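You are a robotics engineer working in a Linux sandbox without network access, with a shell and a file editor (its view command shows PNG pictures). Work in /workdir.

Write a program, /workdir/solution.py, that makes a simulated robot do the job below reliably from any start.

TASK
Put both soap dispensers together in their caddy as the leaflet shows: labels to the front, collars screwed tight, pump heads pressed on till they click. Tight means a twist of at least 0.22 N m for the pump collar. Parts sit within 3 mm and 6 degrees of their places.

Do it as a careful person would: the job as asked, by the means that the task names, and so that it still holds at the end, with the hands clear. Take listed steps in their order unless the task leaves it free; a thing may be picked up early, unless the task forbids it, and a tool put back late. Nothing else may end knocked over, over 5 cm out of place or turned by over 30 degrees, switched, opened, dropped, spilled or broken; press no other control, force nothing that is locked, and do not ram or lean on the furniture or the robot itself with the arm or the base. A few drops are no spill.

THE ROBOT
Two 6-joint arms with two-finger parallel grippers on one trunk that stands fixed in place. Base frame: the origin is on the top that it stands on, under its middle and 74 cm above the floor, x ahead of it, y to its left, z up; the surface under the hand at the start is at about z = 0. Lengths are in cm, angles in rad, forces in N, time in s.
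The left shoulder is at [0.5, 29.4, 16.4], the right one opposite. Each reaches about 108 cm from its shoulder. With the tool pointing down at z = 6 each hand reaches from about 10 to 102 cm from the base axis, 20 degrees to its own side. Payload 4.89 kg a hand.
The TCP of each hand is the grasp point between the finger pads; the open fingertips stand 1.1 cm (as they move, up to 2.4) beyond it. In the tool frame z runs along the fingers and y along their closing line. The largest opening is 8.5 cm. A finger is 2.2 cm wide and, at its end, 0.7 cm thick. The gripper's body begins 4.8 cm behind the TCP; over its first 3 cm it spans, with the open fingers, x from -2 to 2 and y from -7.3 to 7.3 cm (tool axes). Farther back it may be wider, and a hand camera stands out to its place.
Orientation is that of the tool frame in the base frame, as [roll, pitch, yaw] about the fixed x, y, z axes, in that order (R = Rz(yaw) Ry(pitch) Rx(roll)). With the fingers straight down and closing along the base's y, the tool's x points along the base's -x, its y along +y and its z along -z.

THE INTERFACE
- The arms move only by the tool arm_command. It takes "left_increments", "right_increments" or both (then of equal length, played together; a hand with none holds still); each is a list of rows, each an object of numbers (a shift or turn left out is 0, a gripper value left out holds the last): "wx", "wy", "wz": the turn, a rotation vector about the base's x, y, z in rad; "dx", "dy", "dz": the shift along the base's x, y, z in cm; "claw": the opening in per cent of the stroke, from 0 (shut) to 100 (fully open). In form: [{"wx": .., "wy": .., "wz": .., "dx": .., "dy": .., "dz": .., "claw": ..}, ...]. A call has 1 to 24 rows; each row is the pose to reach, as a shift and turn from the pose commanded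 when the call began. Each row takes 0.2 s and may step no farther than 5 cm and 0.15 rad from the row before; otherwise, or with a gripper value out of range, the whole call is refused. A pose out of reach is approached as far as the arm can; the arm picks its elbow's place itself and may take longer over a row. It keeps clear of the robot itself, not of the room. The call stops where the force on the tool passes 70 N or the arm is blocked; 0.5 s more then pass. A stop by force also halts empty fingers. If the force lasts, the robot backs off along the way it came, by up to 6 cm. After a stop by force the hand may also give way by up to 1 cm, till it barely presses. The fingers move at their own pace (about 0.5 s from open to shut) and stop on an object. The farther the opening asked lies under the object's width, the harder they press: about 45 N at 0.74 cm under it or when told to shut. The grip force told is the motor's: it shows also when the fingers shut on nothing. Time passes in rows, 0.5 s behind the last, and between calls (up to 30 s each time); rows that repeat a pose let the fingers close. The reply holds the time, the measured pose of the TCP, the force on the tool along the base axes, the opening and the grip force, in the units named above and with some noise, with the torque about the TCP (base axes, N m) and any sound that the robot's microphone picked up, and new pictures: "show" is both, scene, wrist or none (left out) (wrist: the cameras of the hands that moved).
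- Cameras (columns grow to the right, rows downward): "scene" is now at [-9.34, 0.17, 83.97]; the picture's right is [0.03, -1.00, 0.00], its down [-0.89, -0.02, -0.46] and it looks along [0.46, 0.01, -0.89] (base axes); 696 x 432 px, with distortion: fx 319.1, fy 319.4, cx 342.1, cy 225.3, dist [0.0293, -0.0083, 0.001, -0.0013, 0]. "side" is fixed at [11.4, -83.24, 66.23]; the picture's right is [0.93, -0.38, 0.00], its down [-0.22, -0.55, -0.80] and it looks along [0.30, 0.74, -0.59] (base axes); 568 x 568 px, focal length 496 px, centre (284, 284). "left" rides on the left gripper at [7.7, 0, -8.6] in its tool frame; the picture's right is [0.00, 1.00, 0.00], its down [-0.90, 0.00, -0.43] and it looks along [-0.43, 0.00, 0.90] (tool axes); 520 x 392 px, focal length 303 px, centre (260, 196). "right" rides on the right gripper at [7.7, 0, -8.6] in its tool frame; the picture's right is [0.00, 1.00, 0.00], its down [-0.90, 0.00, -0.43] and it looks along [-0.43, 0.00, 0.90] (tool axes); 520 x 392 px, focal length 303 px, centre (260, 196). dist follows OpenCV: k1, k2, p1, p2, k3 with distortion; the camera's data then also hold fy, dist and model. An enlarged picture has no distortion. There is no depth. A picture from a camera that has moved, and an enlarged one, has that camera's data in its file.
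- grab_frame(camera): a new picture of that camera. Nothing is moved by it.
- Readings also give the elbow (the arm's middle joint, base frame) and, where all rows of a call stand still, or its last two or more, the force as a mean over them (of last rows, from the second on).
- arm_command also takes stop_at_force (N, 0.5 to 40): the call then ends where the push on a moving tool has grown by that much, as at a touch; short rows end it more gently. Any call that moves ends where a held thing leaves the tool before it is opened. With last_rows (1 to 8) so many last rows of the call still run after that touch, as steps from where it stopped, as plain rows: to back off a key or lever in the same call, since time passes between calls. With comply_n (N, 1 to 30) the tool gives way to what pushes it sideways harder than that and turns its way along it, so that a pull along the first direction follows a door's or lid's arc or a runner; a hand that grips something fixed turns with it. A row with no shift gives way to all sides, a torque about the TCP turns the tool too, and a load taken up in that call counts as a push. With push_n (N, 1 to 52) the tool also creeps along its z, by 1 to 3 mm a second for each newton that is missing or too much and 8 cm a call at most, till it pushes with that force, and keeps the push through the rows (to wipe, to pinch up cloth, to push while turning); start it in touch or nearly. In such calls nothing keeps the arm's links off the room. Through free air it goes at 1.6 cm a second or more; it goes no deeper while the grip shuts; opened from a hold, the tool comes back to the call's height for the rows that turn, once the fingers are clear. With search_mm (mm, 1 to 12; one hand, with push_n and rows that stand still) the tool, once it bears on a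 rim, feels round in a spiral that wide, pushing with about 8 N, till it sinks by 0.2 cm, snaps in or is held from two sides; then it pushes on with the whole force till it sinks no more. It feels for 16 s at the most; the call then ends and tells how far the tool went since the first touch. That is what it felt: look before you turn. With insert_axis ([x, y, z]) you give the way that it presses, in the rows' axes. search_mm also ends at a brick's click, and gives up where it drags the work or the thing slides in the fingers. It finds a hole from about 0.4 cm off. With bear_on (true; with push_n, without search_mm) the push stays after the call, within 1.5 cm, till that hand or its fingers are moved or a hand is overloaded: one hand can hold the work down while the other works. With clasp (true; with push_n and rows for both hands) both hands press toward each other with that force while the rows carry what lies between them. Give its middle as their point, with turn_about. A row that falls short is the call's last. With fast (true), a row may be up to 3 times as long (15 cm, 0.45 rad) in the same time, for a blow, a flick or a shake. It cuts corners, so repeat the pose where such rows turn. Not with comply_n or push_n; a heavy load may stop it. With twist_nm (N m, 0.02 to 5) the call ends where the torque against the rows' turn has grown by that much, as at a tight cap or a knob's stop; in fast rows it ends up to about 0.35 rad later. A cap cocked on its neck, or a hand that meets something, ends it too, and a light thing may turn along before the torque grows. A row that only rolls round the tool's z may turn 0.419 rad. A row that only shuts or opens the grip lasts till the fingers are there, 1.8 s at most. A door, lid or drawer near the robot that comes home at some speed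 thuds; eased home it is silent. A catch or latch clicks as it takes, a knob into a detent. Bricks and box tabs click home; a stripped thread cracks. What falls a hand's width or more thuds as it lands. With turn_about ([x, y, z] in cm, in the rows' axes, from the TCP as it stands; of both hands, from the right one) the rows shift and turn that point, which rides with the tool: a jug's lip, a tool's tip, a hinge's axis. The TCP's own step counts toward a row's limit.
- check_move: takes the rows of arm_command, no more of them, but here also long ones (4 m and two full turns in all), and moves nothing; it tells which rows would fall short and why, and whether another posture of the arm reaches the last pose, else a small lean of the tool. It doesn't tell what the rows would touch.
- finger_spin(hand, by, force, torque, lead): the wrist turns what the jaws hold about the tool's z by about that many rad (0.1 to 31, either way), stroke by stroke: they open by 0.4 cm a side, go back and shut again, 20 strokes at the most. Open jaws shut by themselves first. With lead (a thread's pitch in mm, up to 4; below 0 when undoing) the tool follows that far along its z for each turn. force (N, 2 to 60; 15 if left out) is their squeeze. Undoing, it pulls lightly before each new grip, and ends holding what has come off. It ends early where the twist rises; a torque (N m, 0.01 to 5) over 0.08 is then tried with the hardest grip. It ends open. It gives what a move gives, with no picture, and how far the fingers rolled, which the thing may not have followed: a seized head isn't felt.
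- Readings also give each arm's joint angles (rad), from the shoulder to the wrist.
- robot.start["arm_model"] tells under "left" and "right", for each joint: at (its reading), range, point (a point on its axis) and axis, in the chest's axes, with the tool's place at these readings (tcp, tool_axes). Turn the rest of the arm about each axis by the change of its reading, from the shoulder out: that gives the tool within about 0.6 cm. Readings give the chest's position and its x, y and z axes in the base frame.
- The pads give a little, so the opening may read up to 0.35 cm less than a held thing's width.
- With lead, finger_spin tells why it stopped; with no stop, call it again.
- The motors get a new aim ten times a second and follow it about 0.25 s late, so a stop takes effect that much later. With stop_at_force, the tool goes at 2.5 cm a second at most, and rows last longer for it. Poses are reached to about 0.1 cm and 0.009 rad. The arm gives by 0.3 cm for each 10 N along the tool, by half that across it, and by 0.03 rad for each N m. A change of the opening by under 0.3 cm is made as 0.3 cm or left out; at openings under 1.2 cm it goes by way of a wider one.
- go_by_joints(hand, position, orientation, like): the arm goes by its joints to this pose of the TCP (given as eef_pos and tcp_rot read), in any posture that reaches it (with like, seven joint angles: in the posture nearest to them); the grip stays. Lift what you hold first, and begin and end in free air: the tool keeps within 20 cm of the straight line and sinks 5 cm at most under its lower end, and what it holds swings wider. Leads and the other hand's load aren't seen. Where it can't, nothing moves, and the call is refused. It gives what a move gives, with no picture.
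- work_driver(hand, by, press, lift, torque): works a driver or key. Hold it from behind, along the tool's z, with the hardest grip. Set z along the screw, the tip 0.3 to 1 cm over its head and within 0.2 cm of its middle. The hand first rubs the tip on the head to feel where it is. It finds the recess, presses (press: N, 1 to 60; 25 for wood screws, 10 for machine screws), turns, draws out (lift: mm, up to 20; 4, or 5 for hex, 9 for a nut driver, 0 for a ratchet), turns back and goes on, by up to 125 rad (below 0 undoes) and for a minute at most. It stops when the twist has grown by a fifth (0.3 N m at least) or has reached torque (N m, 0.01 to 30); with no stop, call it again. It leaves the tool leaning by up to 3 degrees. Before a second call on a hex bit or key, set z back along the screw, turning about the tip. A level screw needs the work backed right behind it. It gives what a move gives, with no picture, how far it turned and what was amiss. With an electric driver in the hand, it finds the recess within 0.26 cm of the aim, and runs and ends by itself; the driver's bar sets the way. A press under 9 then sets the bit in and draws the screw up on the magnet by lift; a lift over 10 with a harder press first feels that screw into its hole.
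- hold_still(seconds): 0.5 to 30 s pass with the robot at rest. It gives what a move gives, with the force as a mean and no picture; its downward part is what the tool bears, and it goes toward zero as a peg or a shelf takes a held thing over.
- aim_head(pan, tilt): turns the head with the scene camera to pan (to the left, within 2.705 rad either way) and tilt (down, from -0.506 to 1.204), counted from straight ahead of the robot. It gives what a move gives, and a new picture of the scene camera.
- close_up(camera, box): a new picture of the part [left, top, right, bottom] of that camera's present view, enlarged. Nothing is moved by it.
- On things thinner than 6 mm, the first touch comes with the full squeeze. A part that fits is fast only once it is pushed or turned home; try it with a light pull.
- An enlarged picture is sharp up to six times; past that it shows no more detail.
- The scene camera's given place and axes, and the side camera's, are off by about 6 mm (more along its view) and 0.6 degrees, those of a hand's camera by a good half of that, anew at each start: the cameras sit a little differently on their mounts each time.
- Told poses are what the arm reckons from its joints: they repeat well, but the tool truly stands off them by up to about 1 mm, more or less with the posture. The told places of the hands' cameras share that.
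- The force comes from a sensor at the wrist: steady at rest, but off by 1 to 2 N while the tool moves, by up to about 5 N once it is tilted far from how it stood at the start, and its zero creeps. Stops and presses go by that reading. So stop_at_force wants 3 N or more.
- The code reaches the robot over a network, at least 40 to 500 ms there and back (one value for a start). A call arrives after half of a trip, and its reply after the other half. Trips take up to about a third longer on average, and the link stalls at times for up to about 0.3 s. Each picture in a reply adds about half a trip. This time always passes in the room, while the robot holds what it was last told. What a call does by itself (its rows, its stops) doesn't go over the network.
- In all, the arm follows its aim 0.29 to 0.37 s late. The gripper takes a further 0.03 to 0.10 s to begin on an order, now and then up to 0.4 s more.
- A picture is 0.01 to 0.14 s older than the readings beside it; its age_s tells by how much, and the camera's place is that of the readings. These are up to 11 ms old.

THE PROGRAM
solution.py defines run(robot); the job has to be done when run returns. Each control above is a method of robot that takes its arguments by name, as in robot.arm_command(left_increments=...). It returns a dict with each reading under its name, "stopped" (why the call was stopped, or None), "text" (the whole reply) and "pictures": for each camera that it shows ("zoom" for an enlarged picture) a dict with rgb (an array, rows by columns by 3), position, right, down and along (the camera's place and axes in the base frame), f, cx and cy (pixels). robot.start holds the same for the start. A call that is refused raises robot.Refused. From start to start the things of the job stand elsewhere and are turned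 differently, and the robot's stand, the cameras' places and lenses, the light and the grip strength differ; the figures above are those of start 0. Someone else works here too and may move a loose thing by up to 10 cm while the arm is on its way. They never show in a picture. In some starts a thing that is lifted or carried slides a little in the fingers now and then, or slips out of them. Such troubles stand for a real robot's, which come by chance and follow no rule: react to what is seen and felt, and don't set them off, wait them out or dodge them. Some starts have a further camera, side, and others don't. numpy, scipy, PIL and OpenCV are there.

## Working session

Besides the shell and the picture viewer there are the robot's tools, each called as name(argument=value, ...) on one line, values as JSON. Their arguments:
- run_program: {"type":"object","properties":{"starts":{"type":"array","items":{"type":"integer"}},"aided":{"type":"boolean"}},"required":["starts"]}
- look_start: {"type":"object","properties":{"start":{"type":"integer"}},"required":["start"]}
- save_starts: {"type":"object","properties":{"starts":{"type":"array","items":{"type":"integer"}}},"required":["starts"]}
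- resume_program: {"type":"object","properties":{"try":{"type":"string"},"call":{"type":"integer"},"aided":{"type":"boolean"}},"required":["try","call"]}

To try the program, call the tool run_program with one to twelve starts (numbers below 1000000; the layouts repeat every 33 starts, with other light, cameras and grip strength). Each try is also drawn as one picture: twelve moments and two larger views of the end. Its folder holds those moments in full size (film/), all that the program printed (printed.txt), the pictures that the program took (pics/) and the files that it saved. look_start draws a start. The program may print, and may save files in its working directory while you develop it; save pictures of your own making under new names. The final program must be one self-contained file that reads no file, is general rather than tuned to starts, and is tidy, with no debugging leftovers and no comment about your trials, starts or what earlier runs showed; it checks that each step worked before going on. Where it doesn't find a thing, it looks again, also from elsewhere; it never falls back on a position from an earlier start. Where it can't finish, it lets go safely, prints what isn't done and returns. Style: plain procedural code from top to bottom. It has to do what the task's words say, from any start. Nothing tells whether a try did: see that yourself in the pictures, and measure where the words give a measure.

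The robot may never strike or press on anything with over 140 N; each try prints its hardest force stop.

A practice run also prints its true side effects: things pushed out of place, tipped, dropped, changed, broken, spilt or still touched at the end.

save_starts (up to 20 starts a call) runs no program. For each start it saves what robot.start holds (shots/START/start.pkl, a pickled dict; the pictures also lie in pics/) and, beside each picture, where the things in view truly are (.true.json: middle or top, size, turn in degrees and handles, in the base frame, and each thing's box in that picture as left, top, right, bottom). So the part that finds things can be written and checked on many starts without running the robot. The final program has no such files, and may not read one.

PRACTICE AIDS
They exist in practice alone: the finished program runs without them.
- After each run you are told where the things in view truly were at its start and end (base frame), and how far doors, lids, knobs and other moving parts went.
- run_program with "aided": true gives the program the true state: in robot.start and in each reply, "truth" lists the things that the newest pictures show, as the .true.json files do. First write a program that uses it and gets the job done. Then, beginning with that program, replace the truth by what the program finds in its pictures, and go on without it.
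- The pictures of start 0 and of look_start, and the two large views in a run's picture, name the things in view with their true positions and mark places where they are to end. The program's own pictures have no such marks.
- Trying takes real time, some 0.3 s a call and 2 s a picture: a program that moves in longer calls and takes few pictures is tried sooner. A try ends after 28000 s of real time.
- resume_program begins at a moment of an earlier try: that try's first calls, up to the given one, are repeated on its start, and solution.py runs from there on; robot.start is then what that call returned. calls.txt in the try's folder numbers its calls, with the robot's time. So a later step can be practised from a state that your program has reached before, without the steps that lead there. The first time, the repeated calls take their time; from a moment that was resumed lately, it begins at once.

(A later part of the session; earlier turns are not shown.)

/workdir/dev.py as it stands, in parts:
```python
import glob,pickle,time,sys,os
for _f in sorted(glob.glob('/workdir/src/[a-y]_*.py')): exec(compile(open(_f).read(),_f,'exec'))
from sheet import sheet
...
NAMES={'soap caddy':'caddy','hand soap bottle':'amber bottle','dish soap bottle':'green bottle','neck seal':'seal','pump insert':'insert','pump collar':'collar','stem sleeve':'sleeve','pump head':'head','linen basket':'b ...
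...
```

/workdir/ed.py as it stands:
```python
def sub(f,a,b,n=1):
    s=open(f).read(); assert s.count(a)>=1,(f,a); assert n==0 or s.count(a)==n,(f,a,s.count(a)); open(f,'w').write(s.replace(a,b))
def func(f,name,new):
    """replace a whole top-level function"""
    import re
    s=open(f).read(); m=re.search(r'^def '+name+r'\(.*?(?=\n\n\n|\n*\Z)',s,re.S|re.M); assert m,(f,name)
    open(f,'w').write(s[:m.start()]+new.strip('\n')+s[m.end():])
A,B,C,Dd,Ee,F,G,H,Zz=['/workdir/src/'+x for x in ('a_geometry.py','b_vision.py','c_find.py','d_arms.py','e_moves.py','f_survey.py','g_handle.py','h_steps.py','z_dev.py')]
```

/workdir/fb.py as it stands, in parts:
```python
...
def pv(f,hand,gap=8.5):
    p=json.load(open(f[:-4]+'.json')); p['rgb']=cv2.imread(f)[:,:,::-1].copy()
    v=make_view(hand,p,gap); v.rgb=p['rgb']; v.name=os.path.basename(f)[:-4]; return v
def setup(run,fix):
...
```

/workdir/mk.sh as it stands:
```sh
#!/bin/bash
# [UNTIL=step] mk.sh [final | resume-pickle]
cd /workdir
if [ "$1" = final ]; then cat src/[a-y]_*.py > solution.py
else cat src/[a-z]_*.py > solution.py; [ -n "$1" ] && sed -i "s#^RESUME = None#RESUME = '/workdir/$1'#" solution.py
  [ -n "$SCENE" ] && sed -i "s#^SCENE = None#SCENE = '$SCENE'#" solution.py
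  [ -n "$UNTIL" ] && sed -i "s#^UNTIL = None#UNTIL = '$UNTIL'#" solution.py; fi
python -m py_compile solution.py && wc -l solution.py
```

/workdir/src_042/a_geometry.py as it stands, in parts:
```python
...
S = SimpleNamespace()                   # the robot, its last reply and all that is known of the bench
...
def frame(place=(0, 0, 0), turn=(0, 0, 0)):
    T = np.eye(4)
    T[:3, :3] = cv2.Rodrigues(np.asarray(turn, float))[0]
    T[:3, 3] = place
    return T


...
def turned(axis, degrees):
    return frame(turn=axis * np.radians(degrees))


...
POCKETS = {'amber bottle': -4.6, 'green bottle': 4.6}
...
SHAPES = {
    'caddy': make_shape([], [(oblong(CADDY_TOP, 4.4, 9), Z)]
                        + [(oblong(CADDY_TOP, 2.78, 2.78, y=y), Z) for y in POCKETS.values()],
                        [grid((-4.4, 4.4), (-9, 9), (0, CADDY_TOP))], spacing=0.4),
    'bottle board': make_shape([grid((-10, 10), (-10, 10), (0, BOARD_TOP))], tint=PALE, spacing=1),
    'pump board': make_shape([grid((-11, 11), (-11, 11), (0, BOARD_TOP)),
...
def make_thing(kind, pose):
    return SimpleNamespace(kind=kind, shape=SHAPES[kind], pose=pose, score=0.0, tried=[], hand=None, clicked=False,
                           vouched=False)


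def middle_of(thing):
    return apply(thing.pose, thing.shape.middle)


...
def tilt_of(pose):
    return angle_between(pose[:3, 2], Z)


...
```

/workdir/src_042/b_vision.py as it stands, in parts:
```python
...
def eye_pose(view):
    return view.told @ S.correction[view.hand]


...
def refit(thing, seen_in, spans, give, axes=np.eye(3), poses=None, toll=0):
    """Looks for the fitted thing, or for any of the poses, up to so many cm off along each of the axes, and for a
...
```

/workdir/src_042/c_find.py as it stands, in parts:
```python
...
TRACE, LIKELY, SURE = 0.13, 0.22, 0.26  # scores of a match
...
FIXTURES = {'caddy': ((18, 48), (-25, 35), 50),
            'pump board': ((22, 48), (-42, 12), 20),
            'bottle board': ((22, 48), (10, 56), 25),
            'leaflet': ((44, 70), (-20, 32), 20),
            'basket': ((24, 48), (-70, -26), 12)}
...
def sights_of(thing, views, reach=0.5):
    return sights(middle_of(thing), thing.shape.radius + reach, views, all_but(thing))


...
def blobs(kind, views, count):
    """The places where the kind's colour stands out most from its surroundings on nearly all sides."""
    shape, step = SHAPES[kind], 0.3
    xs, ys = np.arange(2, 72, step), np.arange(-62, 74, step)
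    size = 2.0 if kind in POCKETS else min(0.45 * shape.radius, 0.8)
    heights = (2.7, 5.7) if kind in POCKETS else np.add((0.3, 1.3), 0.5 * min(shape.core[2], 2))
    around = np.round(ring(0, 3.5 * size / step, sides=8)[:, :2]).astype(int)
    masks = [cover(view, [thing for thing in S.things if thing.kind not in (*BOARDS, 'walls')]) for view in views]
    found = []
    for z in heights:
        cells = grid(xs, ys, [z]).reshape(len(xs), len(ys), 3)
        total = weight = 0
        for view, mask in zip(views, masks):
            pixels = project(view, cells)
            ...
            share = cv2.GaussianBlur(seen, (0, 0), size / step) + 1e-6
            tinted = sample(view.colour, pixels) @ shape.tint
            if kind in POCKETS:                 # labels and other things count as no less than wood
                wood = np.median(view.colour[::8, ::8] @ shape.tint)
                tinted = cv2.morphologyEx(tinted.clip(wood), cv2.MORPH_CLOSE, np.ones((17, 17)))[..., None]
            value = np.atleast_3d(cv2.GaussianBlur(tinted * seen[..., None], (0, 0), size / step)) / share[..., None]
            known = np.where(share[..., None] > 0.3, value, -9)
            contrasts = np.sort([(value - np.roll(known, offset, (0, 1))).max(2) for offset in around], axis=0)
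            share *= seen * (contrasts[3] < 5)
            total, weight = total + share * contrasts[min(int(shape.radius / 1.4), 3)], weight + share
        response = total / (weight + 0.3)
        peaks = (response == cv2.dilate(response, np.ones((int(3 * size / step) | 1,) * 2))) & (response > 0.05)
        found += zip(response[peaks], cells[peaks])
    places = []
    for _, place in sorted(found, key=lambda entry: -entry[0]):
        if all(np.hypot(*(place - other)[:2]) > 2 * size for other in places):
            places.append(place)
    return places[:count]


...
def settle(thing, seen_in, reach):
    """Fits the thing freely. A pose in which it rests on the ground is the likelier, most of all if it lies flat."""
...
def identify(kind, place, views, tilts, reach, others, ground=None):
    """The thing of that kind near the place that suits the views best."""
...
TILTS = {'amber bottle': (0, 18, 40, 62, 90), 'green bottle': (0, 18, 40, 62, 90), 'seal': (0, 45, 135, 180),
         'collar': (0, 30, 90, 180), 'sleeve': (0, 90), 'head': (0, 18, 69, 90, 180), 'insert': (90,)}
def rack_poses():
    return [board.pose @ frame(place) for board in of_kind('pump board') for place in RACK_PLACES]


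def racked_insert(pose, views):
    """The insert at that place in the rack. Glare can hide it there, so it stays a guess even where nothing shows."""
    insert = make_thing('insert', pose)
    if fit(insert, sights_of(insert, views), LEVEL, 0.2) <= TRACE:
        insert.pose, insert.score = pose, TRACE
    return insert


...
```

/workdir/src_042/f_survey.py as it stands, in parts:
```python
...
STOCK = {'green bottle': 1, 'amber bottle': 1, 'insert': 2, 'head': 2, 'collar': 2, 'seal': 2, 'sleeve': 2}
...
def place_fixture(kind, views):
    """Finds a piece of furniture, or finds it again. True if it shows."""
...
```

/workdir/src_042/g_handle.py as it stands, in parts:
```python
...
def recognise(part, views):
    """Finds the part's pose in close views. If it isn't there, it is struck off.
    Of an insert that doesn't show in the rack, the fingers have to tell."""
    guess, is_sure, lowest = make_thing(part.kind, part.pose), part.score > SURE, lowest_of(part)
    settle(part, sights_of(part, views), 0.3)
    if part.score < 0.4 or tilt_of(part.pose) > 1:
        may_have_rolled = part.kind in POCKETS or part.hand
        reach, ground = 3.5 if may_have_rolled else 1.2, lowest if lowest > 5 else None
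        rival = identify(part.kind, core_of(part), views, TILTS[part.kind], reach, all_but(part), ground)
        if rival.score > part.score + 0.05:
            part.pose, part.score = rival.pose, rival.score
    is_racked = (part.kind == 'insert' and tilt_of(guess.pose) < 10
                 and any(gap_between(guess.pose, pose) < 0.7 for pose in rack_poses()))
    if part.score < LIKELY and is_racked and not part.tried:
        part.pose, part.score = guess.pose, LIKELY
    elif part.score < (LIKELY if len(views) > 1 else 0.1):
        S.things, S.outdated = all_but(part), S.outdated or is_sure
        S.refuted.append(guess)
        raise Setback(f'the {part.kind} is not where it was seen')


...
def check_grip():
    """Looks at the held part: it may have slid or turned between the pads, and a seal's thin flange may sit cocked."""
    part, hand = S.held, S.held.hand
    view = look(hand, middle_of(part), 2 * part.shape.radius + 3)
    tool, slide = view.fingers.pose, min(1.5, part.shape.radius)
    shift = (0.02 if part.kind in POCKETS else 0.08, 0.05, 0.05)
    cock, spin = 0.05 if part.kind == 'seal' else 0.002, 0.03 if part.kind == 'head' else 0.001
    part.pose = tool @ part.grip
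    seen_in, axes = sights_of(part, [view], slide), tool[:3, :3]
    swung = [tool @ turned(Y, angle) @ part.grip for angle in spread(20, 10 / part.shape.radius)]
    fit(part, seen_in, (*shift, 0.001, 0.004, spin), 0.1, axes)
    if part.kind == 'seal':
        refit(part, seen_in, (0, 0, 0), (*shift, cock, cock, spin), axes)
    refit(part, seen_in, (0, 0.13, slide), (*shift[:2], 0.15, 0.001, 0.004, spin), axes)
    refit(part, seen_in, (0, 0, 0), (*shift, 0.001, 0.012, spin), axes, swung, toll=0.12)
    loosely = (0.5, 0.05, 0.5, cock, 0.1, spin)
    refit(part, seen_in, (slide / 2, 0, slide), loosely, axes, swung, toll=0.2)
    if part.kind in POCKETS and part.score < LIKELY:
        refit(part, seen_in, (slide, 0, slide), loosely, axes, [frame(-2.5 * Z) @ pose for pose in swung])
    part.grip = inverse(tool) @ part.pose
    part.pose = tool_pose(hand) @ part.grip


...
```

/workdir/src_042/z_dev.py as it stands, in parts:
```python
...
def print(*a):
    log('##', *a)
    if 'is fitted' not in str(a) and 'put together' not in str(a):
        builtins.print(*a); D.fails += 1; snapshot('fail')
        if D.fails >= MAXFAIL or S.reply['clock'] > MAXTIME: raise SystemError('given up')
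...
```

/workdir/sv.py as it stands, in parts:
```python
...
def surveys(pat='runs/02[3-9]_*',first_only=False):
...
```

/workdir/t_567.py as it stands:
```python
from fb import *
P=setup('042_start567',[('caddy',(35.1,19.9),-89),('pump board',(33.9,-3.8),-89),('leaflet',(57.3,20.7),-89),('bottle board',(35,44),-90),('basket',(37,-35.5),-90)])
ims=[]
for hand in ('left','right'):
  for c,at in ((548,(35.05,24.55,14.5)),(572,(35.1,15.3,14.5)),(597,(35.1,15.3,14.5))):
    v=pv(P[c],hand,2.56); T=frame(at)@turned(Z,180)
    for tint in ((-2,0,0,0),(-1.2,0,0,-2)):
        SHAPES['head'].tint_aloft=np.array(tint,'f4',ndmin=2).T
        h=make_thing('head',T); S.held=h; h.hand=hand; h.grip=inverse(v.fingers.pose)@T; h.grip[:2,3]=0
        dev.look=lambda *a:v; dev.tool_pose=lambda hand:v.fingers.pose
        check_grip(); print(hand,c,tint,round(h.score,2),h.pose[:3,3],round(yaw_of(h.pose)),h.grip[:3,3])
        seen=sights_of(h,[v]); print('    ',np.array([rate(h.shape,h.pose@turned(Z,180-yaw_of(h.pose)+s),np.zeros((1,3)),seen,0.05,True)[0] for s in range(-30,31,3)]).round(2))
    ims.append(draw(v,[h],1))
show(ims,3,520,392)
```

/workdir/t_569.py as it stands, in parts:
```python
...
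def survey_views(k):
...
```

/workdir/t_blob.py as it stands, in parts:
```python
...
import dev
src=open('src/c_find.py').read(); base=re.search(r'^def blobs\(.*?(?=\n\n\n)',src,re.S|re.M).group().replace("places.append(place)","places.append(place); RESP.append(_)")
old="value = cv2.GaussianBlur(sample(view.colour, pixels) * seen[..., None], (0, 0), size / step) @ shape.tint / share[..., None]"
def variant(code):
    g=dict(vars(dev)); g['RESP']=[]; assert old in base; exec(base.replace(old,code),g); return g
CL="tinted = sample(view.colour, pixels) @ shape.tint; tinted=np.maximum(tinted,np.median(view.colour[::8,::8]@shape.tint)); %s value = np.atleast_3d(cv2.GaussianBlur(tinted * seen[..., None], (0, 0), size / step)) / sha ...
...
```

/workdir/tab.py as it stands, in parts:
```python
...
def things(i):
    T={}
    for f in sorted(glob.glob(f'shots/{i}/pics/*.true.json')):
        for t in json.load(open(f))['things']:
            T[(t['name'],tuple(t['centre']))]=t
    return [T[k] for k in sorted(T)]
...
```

```bash
cd /workdir; cat sv.py; cat > t_fine.py <<'E'
import sys; sys.path.insert(0,'/workdir')
from sv import *
import dev, t_569
src=open('src/c_find.py').read(); base=re.search(r'^def blobs\(.*?(?=\n\n\n)',src,re.S|re.M).group().replace("places.append(place)","places.append(place); RESP.append(_)")
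def variant(*pairs):
    g=dict(vars(dev)); g['RESP']=[]; code=base
    for a,b in pairs: assert a in code,a; code=code.replace(a,b)
    exec(code,g); return g
SZ="min(0.45 * shape.radius, 0.8)"; HT="np.add((0.3, 1.3), 0.5 * min(shape.core[2], 2))"
V={'now':variant(),
   'fine':variant((SZ,'0.25'),(HT,'(1.0,2.0)')),
   'fine3':variant((SZ,'0.32'),(HT,'(0.9,1.9)')),
   'edge':variant(("contrasts[3] < 5","contrasts[5] < 5")),
   'fine3edge':variant((SZ,'0.32'),(HT,'(0.9,1.9)'),("contrasts[3] < 5","contrasts[5] < 5"))}
ALL=collections.defaultdict(list)
def one(name,views,trs):
    o=[];bad=False
    for n,g in V.items():
        g['RESP'].clear(); P=g['blobs']('sleeve',views,40); R=g['RESP']; ks=[]
        for c in trs:
            k=next((i for i,p in enumerate(P) if np.hypot(*(p-c)[:2])<0.9),40); ks.append(k); ALL[n].append(k)
        o.append(f'{n} {ks}'); bad|=max(ks)>3
    if bad: print(name,'  '.join(o),flush=True)
if sys.argv[1]=='569':
    t_569.setup(); b=list(S.things)
    for k in (0,1,2,3):
        S.things=list(b); views=t_569.survey_views(k)
        for kind in FIXTURES: place_fixture(kind,views)
        S.things+=[make_thing('head',frame((36,y,1))@turned(Z,180)) for y in (-10.5,-19.5)]
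        if k==0: S.things+=[make_thing('insert',p) for p in rack_poses()]
        one(k,views,[np.array([39.55,-9,1.6])])
else:
  for name,views,truth,allt in surveys(sys.argv[1]):
    trs=[np.array(t['centre']) for t in truth if NAMES.get(t['name'])=='sleeve' and t['centre'][2]<5]
    S.things+=[t for t in allt if t.kind in STOCK and t.kind!='sleeve' and not any(t is u for u in S.things)]
    if trs: one(name,views,trs)
for n,a in ALL.items(): a=np.array(a); print(n,len(a),'>3:',(a>3).sum(),'>=7:',(a>=7).sum(),'>=14:',(a>=14).sum(),'>=28:',(a>=28).sum())
E
time OPENBLAS_NUM_THREADS=1 python t_fine.py 569
```

```text
"""survey test data: every survey of the aided runs"""
import sys; sys.path.insert(0,'/workdir')
from dev import *
import re
def surveys(pat='runs/02[3-9]_*',first_only=False):
    for d in sorted(glob.glob(pat)):
        if not os.path.exists(d+'/k'): continue
        L=open(d+'/log.txt').read().split('\n'); groups=[]; cur=[]
        for l in L:
            m=re.match(r'(\d+) [LR] grab_frame look<overview',l)
            if m: cur.append(int(m.group(1)))
            elif l.startswith('    cpu') and cur: groups.append(cur); cur=[]
        ks=sorted(int(os.path.basename(f)[:4]) for f in glob.glob(d+'/k/*.pkl'))
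        for gi,g in enumerate(groups[:1] if first_only else groups):
            later=[k for k in ks if k>g[-1] and 'calibrate' not in pickle.load(open(f'{d}/k/{k:04d}.pkl','rb'))['why']]
            if not later: continue
            views=[kload(f'{d}/k/{k:04d}.pkl') for k in g]
            p=pickle.load(open(f'{d}/k/{later[0]:04d}.pkl','rb')); kload(f'{d}/k/{later[0]:04d}.pkl')
            fitted=[t for t,x in zip(S.things,p['things']) if x[3]]
            S.stacks={'amber bottle':dict(enumerate(fitted)),'green bottle':{}}
            allthings=list(S.things); S.things=[t for t in S.things if t.kind not in STOCK or is_fitted(t)]
            truth=[]
            for v in views:
                for t in v.truth:
                    if NAMES.get(t['name']) in STOCK and not any(t['name']==o['name'] and np.linalg.norm(np.subtract(t['centre'],o['centre']))<0.3 for o in truth):
                        if not any(f.kind==NAMES[t['name']] and np.linalg.norm(middle_of(f)-t['centre'])<1 for f in fitted): truth.append(t)
            yield f'{d[5:]}#{gi}',views,truth,allthings
[0.57 0.58 0.61 0.61 0.56]
[0.57 0.57 0.54 0.61 0.53]
0 now [22]  fine [6]  fine3 [9]  edge [21]  fine3edge [6]
1 now [11]  fine [5]  fine3 [6]  edge [11]  fine3edge [5]
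2 now [11]  fine [7]  fine3 [8]  edge [10]  fine3edge [5]
3 now [9]  fine [1]  fine3 [5]  edge [9]  fine3edge [3]
now 4 >3: 4 >=7: 4 >=14: 1 >=28: 0
fine 4 >3: 3 >=7: 1 >=14: 0 >=28: 0
fine3 4 >3: 4 >=7: 2 >=14: 0 >=28: 0
edge 4 >3: 4 >=7: 4 >=14: 1 >=28: 0
fine3edge 4 >3: 3 >=7: 0 >=14: 0 >=28: 0
real	1m15.433s
user	1m15.514s
sys	0m1.916s
```

```bash
cd /workdir; (OPENBLAS_NUM_THREADS=1 timeout 500 python t_fine.py 'runs/04[1]_*' > o1.txt 2>&1 &) ; sleep 3; python - <<'E'
from ed import *
func(C,'find_parts','''
def find_parts(kind, views, count):
    """What may be parts of that kind, the clearest first.
    Fainter blobs, and then tipped poses, are tried where the clear finds are too few."""
    reach = 4.2 if kind in POCKETS else 0.35 * SHAPES[kind].radius + 0.3
    racked = [racked_insert(pose, views) for pose in rack_poses() if kind == 'insert']
    if sum(insert.score > TRACE for insert in racked) >= count:
        return sorted(racked, key=lambda thing: -thing.score)
    places, found = blobs(kind, views, 2 if kind in POCKETS else 28), []
    for place in places:
        if len(found) < 7 or sum(thing.score > SURE for thing in found) < count:
            found.append(identify(kind, place, views, TILTS[kind][:None if kind in POCKETS else 1], reach, S.things))
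    for i in np.argsort([-thing.score for thing in found[:7 * S.searches]]):
        if sum(thing.score > 0.3 for thing in found) < count and found[i].score < 0.3 and kind not in POCKETS:
            found[i] = identify(kind, places[i], views, TILTS[kind], reach, S.things)
    return sorted(racked + found, key=lambda thing: -thing.score)
''')
E
cat > t_569b.py <<'E'
from t_569 import *
setup(); b=list(S.things)
for k in (0,1,2,3):
    S.things=list(b); views=survey_views(k); S.searches=k+1
    for kind in FIXTURES: place_fixture(kind,views)
    S.things+=[make_thing('head',frame((36,y,1))@turned(Z,180)) for y in (-10.5,-19.5)]
    if k==0: S.things+=[make_thing('insert',p) for p in rack_poses()]+[make_thing('collar',frame((28,y,1))) for y in (-7,-23)]+[make_thing('seal',frame(p)) for p in ((16.9,13.9,0),(24.8,3.1,0))]
    t0=time.process_time(); f=find_parts('sleeve',views,2 if k==0 else 1)
    print(k,round(time.process_time()-t0),[(round(t.score,2),middle_of(t).round(1).tolist(),round(tilt_of(t.pose))) for t in f[:6]],flush=True)
E
time OPENBLAS_NUM_THREADS=1 python t_569b.py; cat o1.txt
```

```text
[0.57 0.58 0.61 0.61 0.56]
[0.57 0.57 0.54 0.61 0.53]
0 10 [(np.float64(0.29), [50.7, -14.4, 0.6], 0), (np.float64(0.27), [39.5, -9.1, 1.6], 0), (np.float64(0.16), [29.1, -34.4, 0.6], 0), (np.float64(0.14), [27.7, -33.0, 0.6], 0), (np.float64(0.14), [25.6, -3.5, 0.8], 84), (np.float64(0.14), [43.0, -33.1, 0.9], 72)]
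1 48 [(np.float64(0.25), [39.5, -9.1, 1.6], 0), (np.float64(0.15), [24.6, -11.2, 1.8], 86), (np.float64(0.15), [24.5, -18.2, 1.8], 86), (np.float64(0.14), [24.5, -20.3, 1.8], 95), (np.float64(0.13), [24.5, -22.2, 1.8], 94), (np.float64(0.12), [30.6, -34.3, 0.9], 106)]
2 49 [(np.float64(0.24), [39.6, -9.0, 1.6], 0), (np.float64(0.18), [51.6, -35.6, 0.6], 0), (np.float64(0.15), [43.8, -33.4, 0.9], 103), (np.float64(0.14), [24.6, -15.1, 1.8], 87), (np.float64(0.14), [48.0, -33.3, 0.9], 73), (np.float64(0.14), [24.6, -15.5, 1.8], 90)]
3 60 [(np.float64(0.23), [39.6, -9.0, 1.6], 0), (np.float64(0.14), [71.0, -58.3, 0.8], 91), (np.float64(0.13), [25.8, -25.3, 0.5], 13), (np.float64(0.13), [24.7, -8.6, 0.8], 92), (np.float64(0.13), [24.8, -6.8, 1.8], 84), (np.float64(0.13), [24.7, -23.5, 1.8], 91)]
041_start511#0 now [1, 0]  fine [15, 0]  fine3 [5, 0]  edge [1, 0]  fine3edge [5, 0]
041_start520#0 now [9, 0]  fine [4, 5]  fine3 [3, 2]  edge [6, 0]  fine3edge [3, 2]
041_start520#1 now [12]  fine [1]  fine3 [1]  edge [7]  fine3edge [2]
real	3m8.165s
user	3m3.141s
sys	0m0.658s
```

```bash
cd /workdir; python - <<'E'
from ed import *
sub(G,'''    refit(part, seen_in, (0, 0.13, slide), (*shift[:2], 0.15, 0.001, 0.004, spin), axes)
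''','''    refit(part, seen_in, (0, 0.13, slide), (*shift[:2], 0.15, 0.001, 0.004, spin), axes, [part.pose])
    if part.kind == 'head':
        refit(part, seen_in, (0, 0, 0), (*shift, 0.001, 0.004, spin), axes, toll=0.25)
''')
sub(G,'''    is_racked = (part.kind == 'insert' and tilt_of(guess.pose) < 10
''','''    if part.score < LIKELY and len(views) > 1:          # views from different postures may disagree by a millimetre
        rival = make_thing(part.kind, part.pose)
        if settle(rival, sights_of(part, views[-1:]), 0.15) > 0.33:
            part.pose, part.score = rival.pose, rival.score
    is_racked = (part.kind == 'insert' and tilt_of(guess.pose) < 10
''')
E
OPENBLAS_NUM_THREADS=1 python t_567.py | grep "^left.*-1.2"
cat > t_567c.py <<'E'
from fb import *
def aim(v,z):
    ray=eye_pose(v)[:3,:3]@np.r_[(np.array([260,196])-v.centre)/v.f,1]; e=eye_pose(v)[:3,3]; return e+ray*(z-e[2])/ray[2]
def test(vs,z):
    t=identify('sleeve',aim(vs[0],z),vs[:2],TILTS['sleeve'],1.2,S.things); s0=t.score; S.things.append(t)
    alone=settle(make_thing('sleeve',t.pose),sights_of(t,vs[-1:]),0.15)
    try: recognise(t,vs); r='kept'; S.things.pop()
    except Setback: r='struck'
    print([v.name for v in vs],round(s0,2),round(alone,2),r,round(t.score,2),middle_of(t),round(tilt_of(t.pose)))
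P=setup('042_start567',[('caddy',(35.1,19.9),-89),('pump board',(33.9,-3.8),-89),('leaflet',(57.3,20.7),-89),('bottle board',(35,44),-90),('basket',(37,-35.5),-90)])
for cs in ((418,421,424),(418,421),(489,492)): test([pv(P[c],'left',2.8) for c in cs],1.75)
test([pv(P[c],'left',2.8) for c in (427,430)],2)
P=setup('042_start569',[('caddy',(35.6,9.3),-72),('pump board',(36,-15),-90),('leaflet',(57,10),-90),('bottle board',(33.6,32.4),-93),('basket',(37,-45.5),-90)])
for cs in ((425,431),(434,437),(605,608,611),(605,608),(614,617),(675,678),(736,739),(742,746),(802,808)): test([pv(P[c],'right',2.8) for c in cs],1)
E
OPENBLAS_NUM_THREADS=1 python t_567c.py; cat o1.txt
```

```text
left 548 (-1.2, 0, 0, -2) 0.52 [35.053 24.662 14.517] 179 [-0.028  0.003  2.577]
left 572 (-1.2, 0, 0, -2) 0.5 [35.188 15.364 14.527] 179 [-0.086 -0.009  2.633]
left 597 (-1.2, 0, 0, -2) 0.43 [35.033 15.363 14.532] -179 [0.07  0.017 3.119]
[0.55 0.54 0.57 0.49 0.57]
[0.54 0.55 0.55 0.49 0.52]
['463_zoom', '467_zoom', '470_zoom'] 0.18 0.42 kept 0.29 [23.082 -5.569  1.756] 91
['463_zoom', '467_zoom'] 0.18 0.24 struck 0.19 [23.157 -5.542  1.756] 90
['537_zoom', '540_zoom'] 0.2 0.3 struck 0.17 [23.125 -5.552  1.756] 89
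['473_zoom', '476_zoom'] 0.12 0.05 struck 0.12 [32.66  -0.127  1.774] 88
[0.57 0.58 0.61 0.61 0.56]
[0.57 0.57 0.54 0.61 0.53]
['471_zoom', '477_zoom'] 0.12 0.17 struck 0.1 [ 24.559 -19.309   1.832] 101
['481_zoom', '484_zoom'] 0.14 0.08 struck 0.17 [ 24.561 -20.372   1.792] 87
['656_zoom', '659_zoom', '662_zoom'] 0.1 0.08 struck 0.1 [ 34.217 -18.469   1.86 ] 76
['656_zoom', '659_zoom'] 0.1 0.14 struck 0.12 [ 34.211 -18.461   1.855] 78
['665_zoom', '668_zoom'] 0.16 0.23 struck 0.17 [ 24.506 -21.47    1.775] 92
['727_zoom', '730_zoom'] 0.09 0.09 struck 0.08 [ 40.903 -34.768   0.454] 83
['789_zoom', '792_zoom'] 0.09 0.03 struck 0.09 [ 37.677 -33.524   0.832] 81
['796_zoom', '800_zoom'] 0.13 0.03 struck 0.11 [ 24.567 -21.988   0.768] 87
['857_zoom', '863_zoom'] 0.13 0.17 struck 0.12 [ 46.959 -33.56    0.885] 106
041_start511#0 now [1, 0]  fine [15, 0]  fine3 [5, 0]  edge [1, 0]  fine3edge [5, 0]
041_start520#0 now [9, 0]  fine [4, 5]  fine3 [3, 2]  edge [6, 0]  fine3edge [3, 2]
041_start520#1 now [12]  fine [1]  fine3 [1]  edge [7]  fine3edge [2]
041_start523#0 now [1, 0]  fine [2, 5]  fine3 [2, 3]  edge [1, 0]  fine3edge [2, 3]
```

```bash
cd /workdir; python - <<'E'
from ed import *
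sub(G,'''    if part.score < LIKELY and len(views) > 1:          # views from different postures may disagree by a millimetre
        rival = make_thing(part.kind, part.pose)
        if settle(rival, sights_of(part, views[-1:]), 0.15) > 0.33:
            part.pose, part.score = rival.pose, rival.score
''','''    for view in reversed(views):                # views from different postures may disagree by a millimetre
        rival = make_thing(part.kind, part.pose)
        if part.score < LIKELY and len(views) > 1 and settle(rival, sights_of(part, [view]), 0.15) > 0.33:
            part.pose, part.score = rival.pose, rival.score
''')
E
sed -i "s/alone=settle(make_thing('sleeve',t.pose),sights_of(t,vs\[-1:\]),0.15)/alone=max(settle(make_thing('sleeve',t.pose),sights_of(t,[v]),0.15) for v in vs)/" t_567c.py; OPENBLAS_NUM_THREADS=1 python t_567c.py; cat o1.txt | tail -7; grep -h "not where it was seen" -B3 runs/0{35,36,37,39,41}_start*/log.txt | grep recognise | cut -c1-150
```

```text
[0.55 0.54 0.57 0.49 0.57]
[0.54 0.55 0.55 0.49 0.52]
['463_zoom', '467_zoom', '470_zoom'] 0.18 0.42 kept 0.29 [23.082 -5.569  1.756] 91
['463_zoom', '467_zoom'] 0.18 0.31 kept 0.34 [23.086 -5.571  1.76 ] 90
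['537_zoom', '540_zoom'] 0.2 0.33 kept 0.35 [23.058 -5.569  1.76 ] 90
['473_zoom', '476_zoom'] 0.12 0.17 struck 0.12 [32.66  -0.127  1.774] 88
[0.57 0.58 0.61 0.61 0.56]
[0.57 0.57 0.54 0.61 0.53]
['471_zoom', '477_zoom'] 0.12 0.17 struck 0.1 [ 24.559 -19.309   1.832] 101
['481_zoom', '484_zoom'] 0.14 0.19 struck 0.17 [ 24.561 -20.372   1.792] 87
['656_zoom', '659_zoom', '662_zoom'] 0.1 0.14 struck 0.1 [ 34.217 -18.469   1.86 ] 76
['656_zoom', '659_zoom'] 0.1 0.14 struck 0.12 [ 34.211 -18.461   1.855] 78
['665_zoom', '668_zoom'] 0.16 0.23 struck 0.17 [ 24.506 -21.47    1.775] 92
['727_zoom', '730_zoom'] 0.09 0.09 struck 0.08 [ 40.903 -34.768   0.454] 83
['789_zoom', '792_zoom'] 0.09 0.15 struck 0.09 [ 37.677 -33.524   0.832] 81
['796_zoom', '800_zoom'] 0.13 0.18 struck 0.11 [ 24.567 -21.988   0.768] 87
['857_zoom', '863_zoom'] 0.13 0.17 struck 0.12 [ 46.959 -33.56    0.885] 106
041_start520#1 now [12]  fine [1]  fine3 [1]  edge [7]  fine3edge [2]
041_start523#0 now [1, 0]  fine [2, 5]  fine3 [2, 3]  edge [1, 0]  fine3edge [2, 3]
now 36 >3: 2 >=7: 2 >=14: 0 >=28: 0
fine 36 >3: 4 >=7: 1 >=14: 1 >=28: 0
fine3 36 >3: 1 >=7: 0 >=14: 0 >=28: 0
edge 36 >3: 2 >=7: 1 >=14: 0 >=28: 0
fine3edge 36 >3: 1 >=7: 0 >=14: 0 >=28: 0
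    recognise collar 0.01 at[ 29.46 -24.22   1.37] tilt11.7 yaw11 err[-2.63 -1.47  0.35] truetilt0 dyaw95
    recognise sleeve 0.15 at[ 46.63 -13.63   0.73] tilt76.3 yaw4 err[ 7.71 -3.94 -0.73] truetilt0 dyaw-130
    recognise seal 0.05 at[21.52  6.81  0.8 ] tilt180.0 yaw178 err[-10.88   2.71 -11.5 ] truetilt0 dyaw120
    recognise seal 0.03 at[ 46.02 -26.28   1.71] tilt42.5 yaw-148 err[ 13.43 -30.57  -9.89] truetilt0 dyaw154
    recognise seal 0.01 at[ 45.87 -29.62   1.8 ] tilt49.2 yaw118 err[ 13.42 -33.42  -9.84] truetilt0 dyaw60
    recognise seal 0.06 at[21.35  7.02  1.32] tilt153.9 yaw-174 err[-10.88   2.87 -10.94] truetilt0 dyaw128
    recognise sleeve 0.00 at[ 22.31 -15.87  -0.  ] tilt0.0 yaw0 err[ 1.31 -5.57 -0.  ] truetilt0 dyaw106
    recognise sleeve 0.12 at[ 46.51 -14.31   0.7 ] tilt74.3 yaw2 err[ 7.49 -4.59 -0.73] truetilt0 dyaw-132
    recognise sleeve 0.02 at[ 53.02 -25.22   0.  ] tilt0.0 yaw2 err[-1.78  8.18  0.  ] truetilt0 dyaw67
    recognise sleeve 0.00 at[ 20.81 -25.82  -0.  ] tilt0.0 yaw2 err[-2.09  8.88 -0.  ] truetilt0 dyaw109
    recognise amber bottle 0.00 at[21.82 52.81  3.11] tilt94.0 yaw180 err[-8.75 -2.46  0.03] truetilt90 dyaw-177
    recognise amber bottle 0.17 at[ 8.77 26.82  0.46] tilt19.3 yaw-93 err[ 3.03 -1.74  3.09] truetilt90 dyaw88
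    recognise seal 0.01 at[34.1  41.26  0.  ] tilt0.0 yaw-0 err[-5.7   1.46  0.  ] truetilt0 dyaw51
    recognise seal 0.01 at[39.23 24.    1.  ] tilt0.0 yaw-2 err[ 8.93 -1.8   0.  ] truetilt0 dyaw-98
    recognise seal 0.00 at[18.61 23.95 -0.  ] tilt0.0 yaw3 err[ 0.11 -8.15 -0.  ] truetilt0 dyaw149
    recognise insert 0.18 at[37.08  4.82  2.3 ] tilt0.0 yaw-164 err[-0.02 -0.18  0.  ] truetilt0 dyaw4
    recognise insert 0.03 at[ 43.5  -10.64   2.3 ] tilt0.0 yaw-179 err[  6.4  -15.64   0.  ] truetilt0 dyaw-11
    recognise collar 0.01 at[28.26 -7.14  1.  ] tilt0.0 yaw3 err[-1.34  5.36  0.  ] truetilt0 dyaw180
    recognise seal 0.01 at[21.95 13.53  0.11] tilt6.1 yaw-0 err[ 6.61 -0.79  0.11] truetilt0 dyaw-23
    recognise seal 0.02 at[19.09 13.88 -0.  ] tilt0.0 yaw3 err[ 9.89 -1.02 -0.  ] truetilt0 dyaw-69
    recognise sleeve 0.07 at[ 67.93 -63.9    0.78] tilt91.3 yaw127 err[ 29.37 -33.05  -0.83] truetilt0 dyaw-157
    recognise sleeve 0.14 at[40.37 -7.99  1.88] tilt96.7 yaw99 err[  4.    -6.09 -11.59] truetilt0 dyaw139
```

```bash
cd /workdir; python - <<'E'
from ed import *
sub(G,'''    for view in reversed(views):                # views from different postures may disagree by a millimetre
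        rival = make_thing(part.kind, part.pose)
        if part.score < LIKELY and len(views) > 1 and settle(rival, sights_of(part, [view]), 0.15) > 0.33:
            part.pose, part.score = rival.pose, rival.score
''','''    if len(views) > 1 and part.kind not in POCKETS:
        for view in reversed(views):            # views from different postures may disagree by a millimetre
            rival = make_thing(part.kind, part.pose)
            if part.score < LIKELY and settle(rival, sights_of(part, [view]), 0.15) > 0.33:
                part.pose, part.score = rival.pose, rival.score
''')
E
./mk.sh
```

```text
2083 solution.py
```

run_program(starts=[569,513], aided=true)

```text
start 569: the program ran to its end; ended at 900 s after 452 calls; force stops 0; side effects: none; picture: runs/043_start569/film.png
truly, at the start (base frame, cm): soap caddy middle [35.6, 9.3, 1.8], turned -72.0 degrees; hand soap bottle middle [15.2, 27.6, 2.7], turned -91.0 degrees; neck seal middle [16.9, 13.9, 0.4], turned -179.0 degrees; pump insert middle [43.5, -10.5, 8.1], turned -90.0 degrees; stem sleeve middle [50.7, -14.3, 0.6], turned -161.0 degrees; dish soap bottle middle [20.6, 43.0, 5.7], turned -73.0 degrees; neck seal middle [24.8, 3.1, 0.4], turned 137.0 degrees; pump insert middle [43.5, -19.5, 8.1], turned -90.0 degrees; stem sleeve middle [39.5, -9.0, 1.6], turned 179.0 degrees; pump collar middle [28.0, -7.0, 2.0], turned -90.0 degrees; pump head middle [34.6, -10.5, 2.1], turned -90.0 degrees; pump collar middle [28.0, -23.0, 2.0], turned -90.0 degrees; pump head middle [34.6, -19.5, 2.1], turned -90.0 degrees; leaflet middle [57.0, 10.0, 13.3], turned -90.0 degrees; pump board middle [36.0, -15.0, 5.7], turned -90.0 degrees; napkin middle [37.2, -43.3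, 2.7], its own corners [[41.1, -43.1, 0.6], [45.0, -49.4, 2.5], [28.7, -56.2, 0.7], [29.4, -31.4, 4.4]], 36% lying open
truly, at the end (base frame, cm): soap caddy middle [35.6, 9.2, 1.8], turned -72.0 degrees; hand soap bottle middle [34.2, 13.6, 6.5], turned -74.0 degrees; neck seal middle [37.0, 4.8, 11.9], turned -172.0 degrees; pump insert middle [34.2, 13.5, 9.0], turned -75.0 degrees; stem sleeve middle [34.1, 13.5, 13.4], turned -132.0 degrees; dish soap bottle middle [37.0, 4.8, 6.5], turned -74.0 degrees; neck seal middle [34.2, 13.6, 11.9], turned 136.0 degrees; pump insert middle [36.9, 4.8, 9.0], turned -73.0 degrees; stem sleeve middle [36.9, 4.8, 13.4], turned -161.0 degrees; pump collar middle [34.2, 13.6, 11.8], turned 95.0 degrees; pump head middle [32.9, 13.2, 15.7], turned -73.0 degrees; pump collar middle [37.0, 4.8, 11.8], turned -89.0 degrees; pump head middle [35.7, 4.4, 15.7], turned -73.0 degrees; napkin middle [37.2, -43.3, 2.7], its own corners [[41.1, -43.1, 0.6], [45.0, -49.4, 2.5], [28.7, -56.2, 0.7], [29.4, -31.4, 4.4]], 36% lying open; linen basket middle [37.0, -45.5, 3.3], turned -90.0 degrees; bottle board middle [33.6, 32.4, 0.7], turned -93.0 degrees

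start 513: the program ran to its end; ended at 775 s after 385 calls; force stops 0; side effects: none; picture: runs/043_start513/film.png
truly, at the start (base frame, cm): soap caddy middle [33.7, -0.4, 1.8], turned -74.0 degrees; hand soap bottle middle [37.2, 16.1, 6.7], turned -163.0 degrees; neck seal middle [19.1, 14.1, 0.4], turned 163.0 degrees; pump insert middle [43.5, -20.5, 8.1], turned -90.0 degrees; stem sleeve middle [35.0, -35.0, 1.6], turned -154.0 degrees; dish soap bottle middle [25.9, 20.2, 6.7], turned -23.0 degrees; neck seal middle [60.3, 26.1, 0.4], turned 98.0 degrees; pump insert middle [43.5, -29.5, 8.1], turned -90.0 degrees; stem sleeve middle [21.4, 6.9, 0.6], turned 100.0 degrees; pump collar middle [28.0, -17.0, 2.0], turned -90.0 degrees; pump head middle [34.7, -20.5, 2.1], turned -90.0 degrees; pump collar middle [28.0, -33.0, 2.0], turned -90.0 degrees; pump head middle [34.7, -29.5, 2.1], turned -90.0 degrees; leaflet middle [58.9, -0.4, 13.3], turned -87.0 degrees; bottle board middle [35.0, 24.0, 0.7], turned -90.0 degrees; napkin middle [37.3, -53.3, 2.7], its own corners [[41.1, -53.1, 0.6], [45.0, -59.4, 2.5], [28.7, -66.2, 0.7], [29.4, -41.4, 4.4]], 36% lying open
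truly, at the end (base frame, cm): soap caddy middle [33.7, -0.4, 1.8], turned -74.0 degrees; hand soap bottle middle [32.4, 4.0, 6.5], turned -76.0 degrees; neck seal middle [32.4, 4.0, 11.9], turned 148.0 degrees; pump insert middle [34.9, -4.8, 9.0], turned -78.0 degrees; stem sleeve middle [34.9, -4.8, 13.4], turned -105.0 degrees; dish soap bottle middle [34.9, -4.8, 6.5], turned -77.0 degrees; neck seal middle [34.9, -4.8, 11.9], turned 43.0 degrees; pump insert middle [32.4, 4.0, 9.0], turned -34.0 degrees; stem sleeve middle [32.4, 4.0, 13.4], turned 91.0 degrees; pump collar middle [32.4, 4.0, 11.8], turned -86.0 degrees; pump head middle [31.1, 3.7, 15.7], turned -75.0 degrees; pump collar middle [34.9, -4.8, 11.8], turned -86.0 degrees; pump head middle [33.6, -5.2, 15.7], turned -75.0 degrees; napkin middle [37.3, -53.3, 2.7], its own corners [[41.1, -53.1, 0.6], [45.0, -59.4, 2.5], [28.7, -66.2, 0.7], [29.4, -41.4, 4.4]], 36% lying open; linen basket middle [37.0, -55.5, 3.3], turned -90.0 degrees
```

```bash
cd /workdir; grep "=====" runs/043_start569/log.txt | tail -2; grep "=====" runs/043_start513/log.txt | tail -1;  grep -h "##" runs/043_start*/log.txt | grep -v "is fitted"; grep -h "^    cpu" runs/043_start*/log.txt | cut -c1-30; ps aux --sort=-%cpu | head -4 | cut -c1-150; ./mk.sh final; rm -rf src_044; cp -r src src_044; cp solution.py final_044.py; awk 'length>120' solution.py | wc -l; python -c "import solution"
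```

```text
===== park [] call 450 cpu 120 real 1893
===== park [] call 452 cpu 120 real 1899
===== park [] call 385 cpu 85 real 1578
## Both dispensers are put together.
## Both dispensers are put together.
    cpu 55 corr {'left': array
    cpu 58 corr {'left': array
USER       PID %CPU %MEM    VSZ   RSS TTY      STAT START   TIME COMMAND
root         1  0.8  0.3  69568 15760 ?        S<Ll Dec25  11:14 /process_api --firecracker-init --addr 0.0.0.0:2024 --max-ws-buffer-size 32768 --bloc
root     12184  0.2  0.0      0     0 ?        I    05:06   0:01 [kdamond.0]
1902 solution.py
0
```

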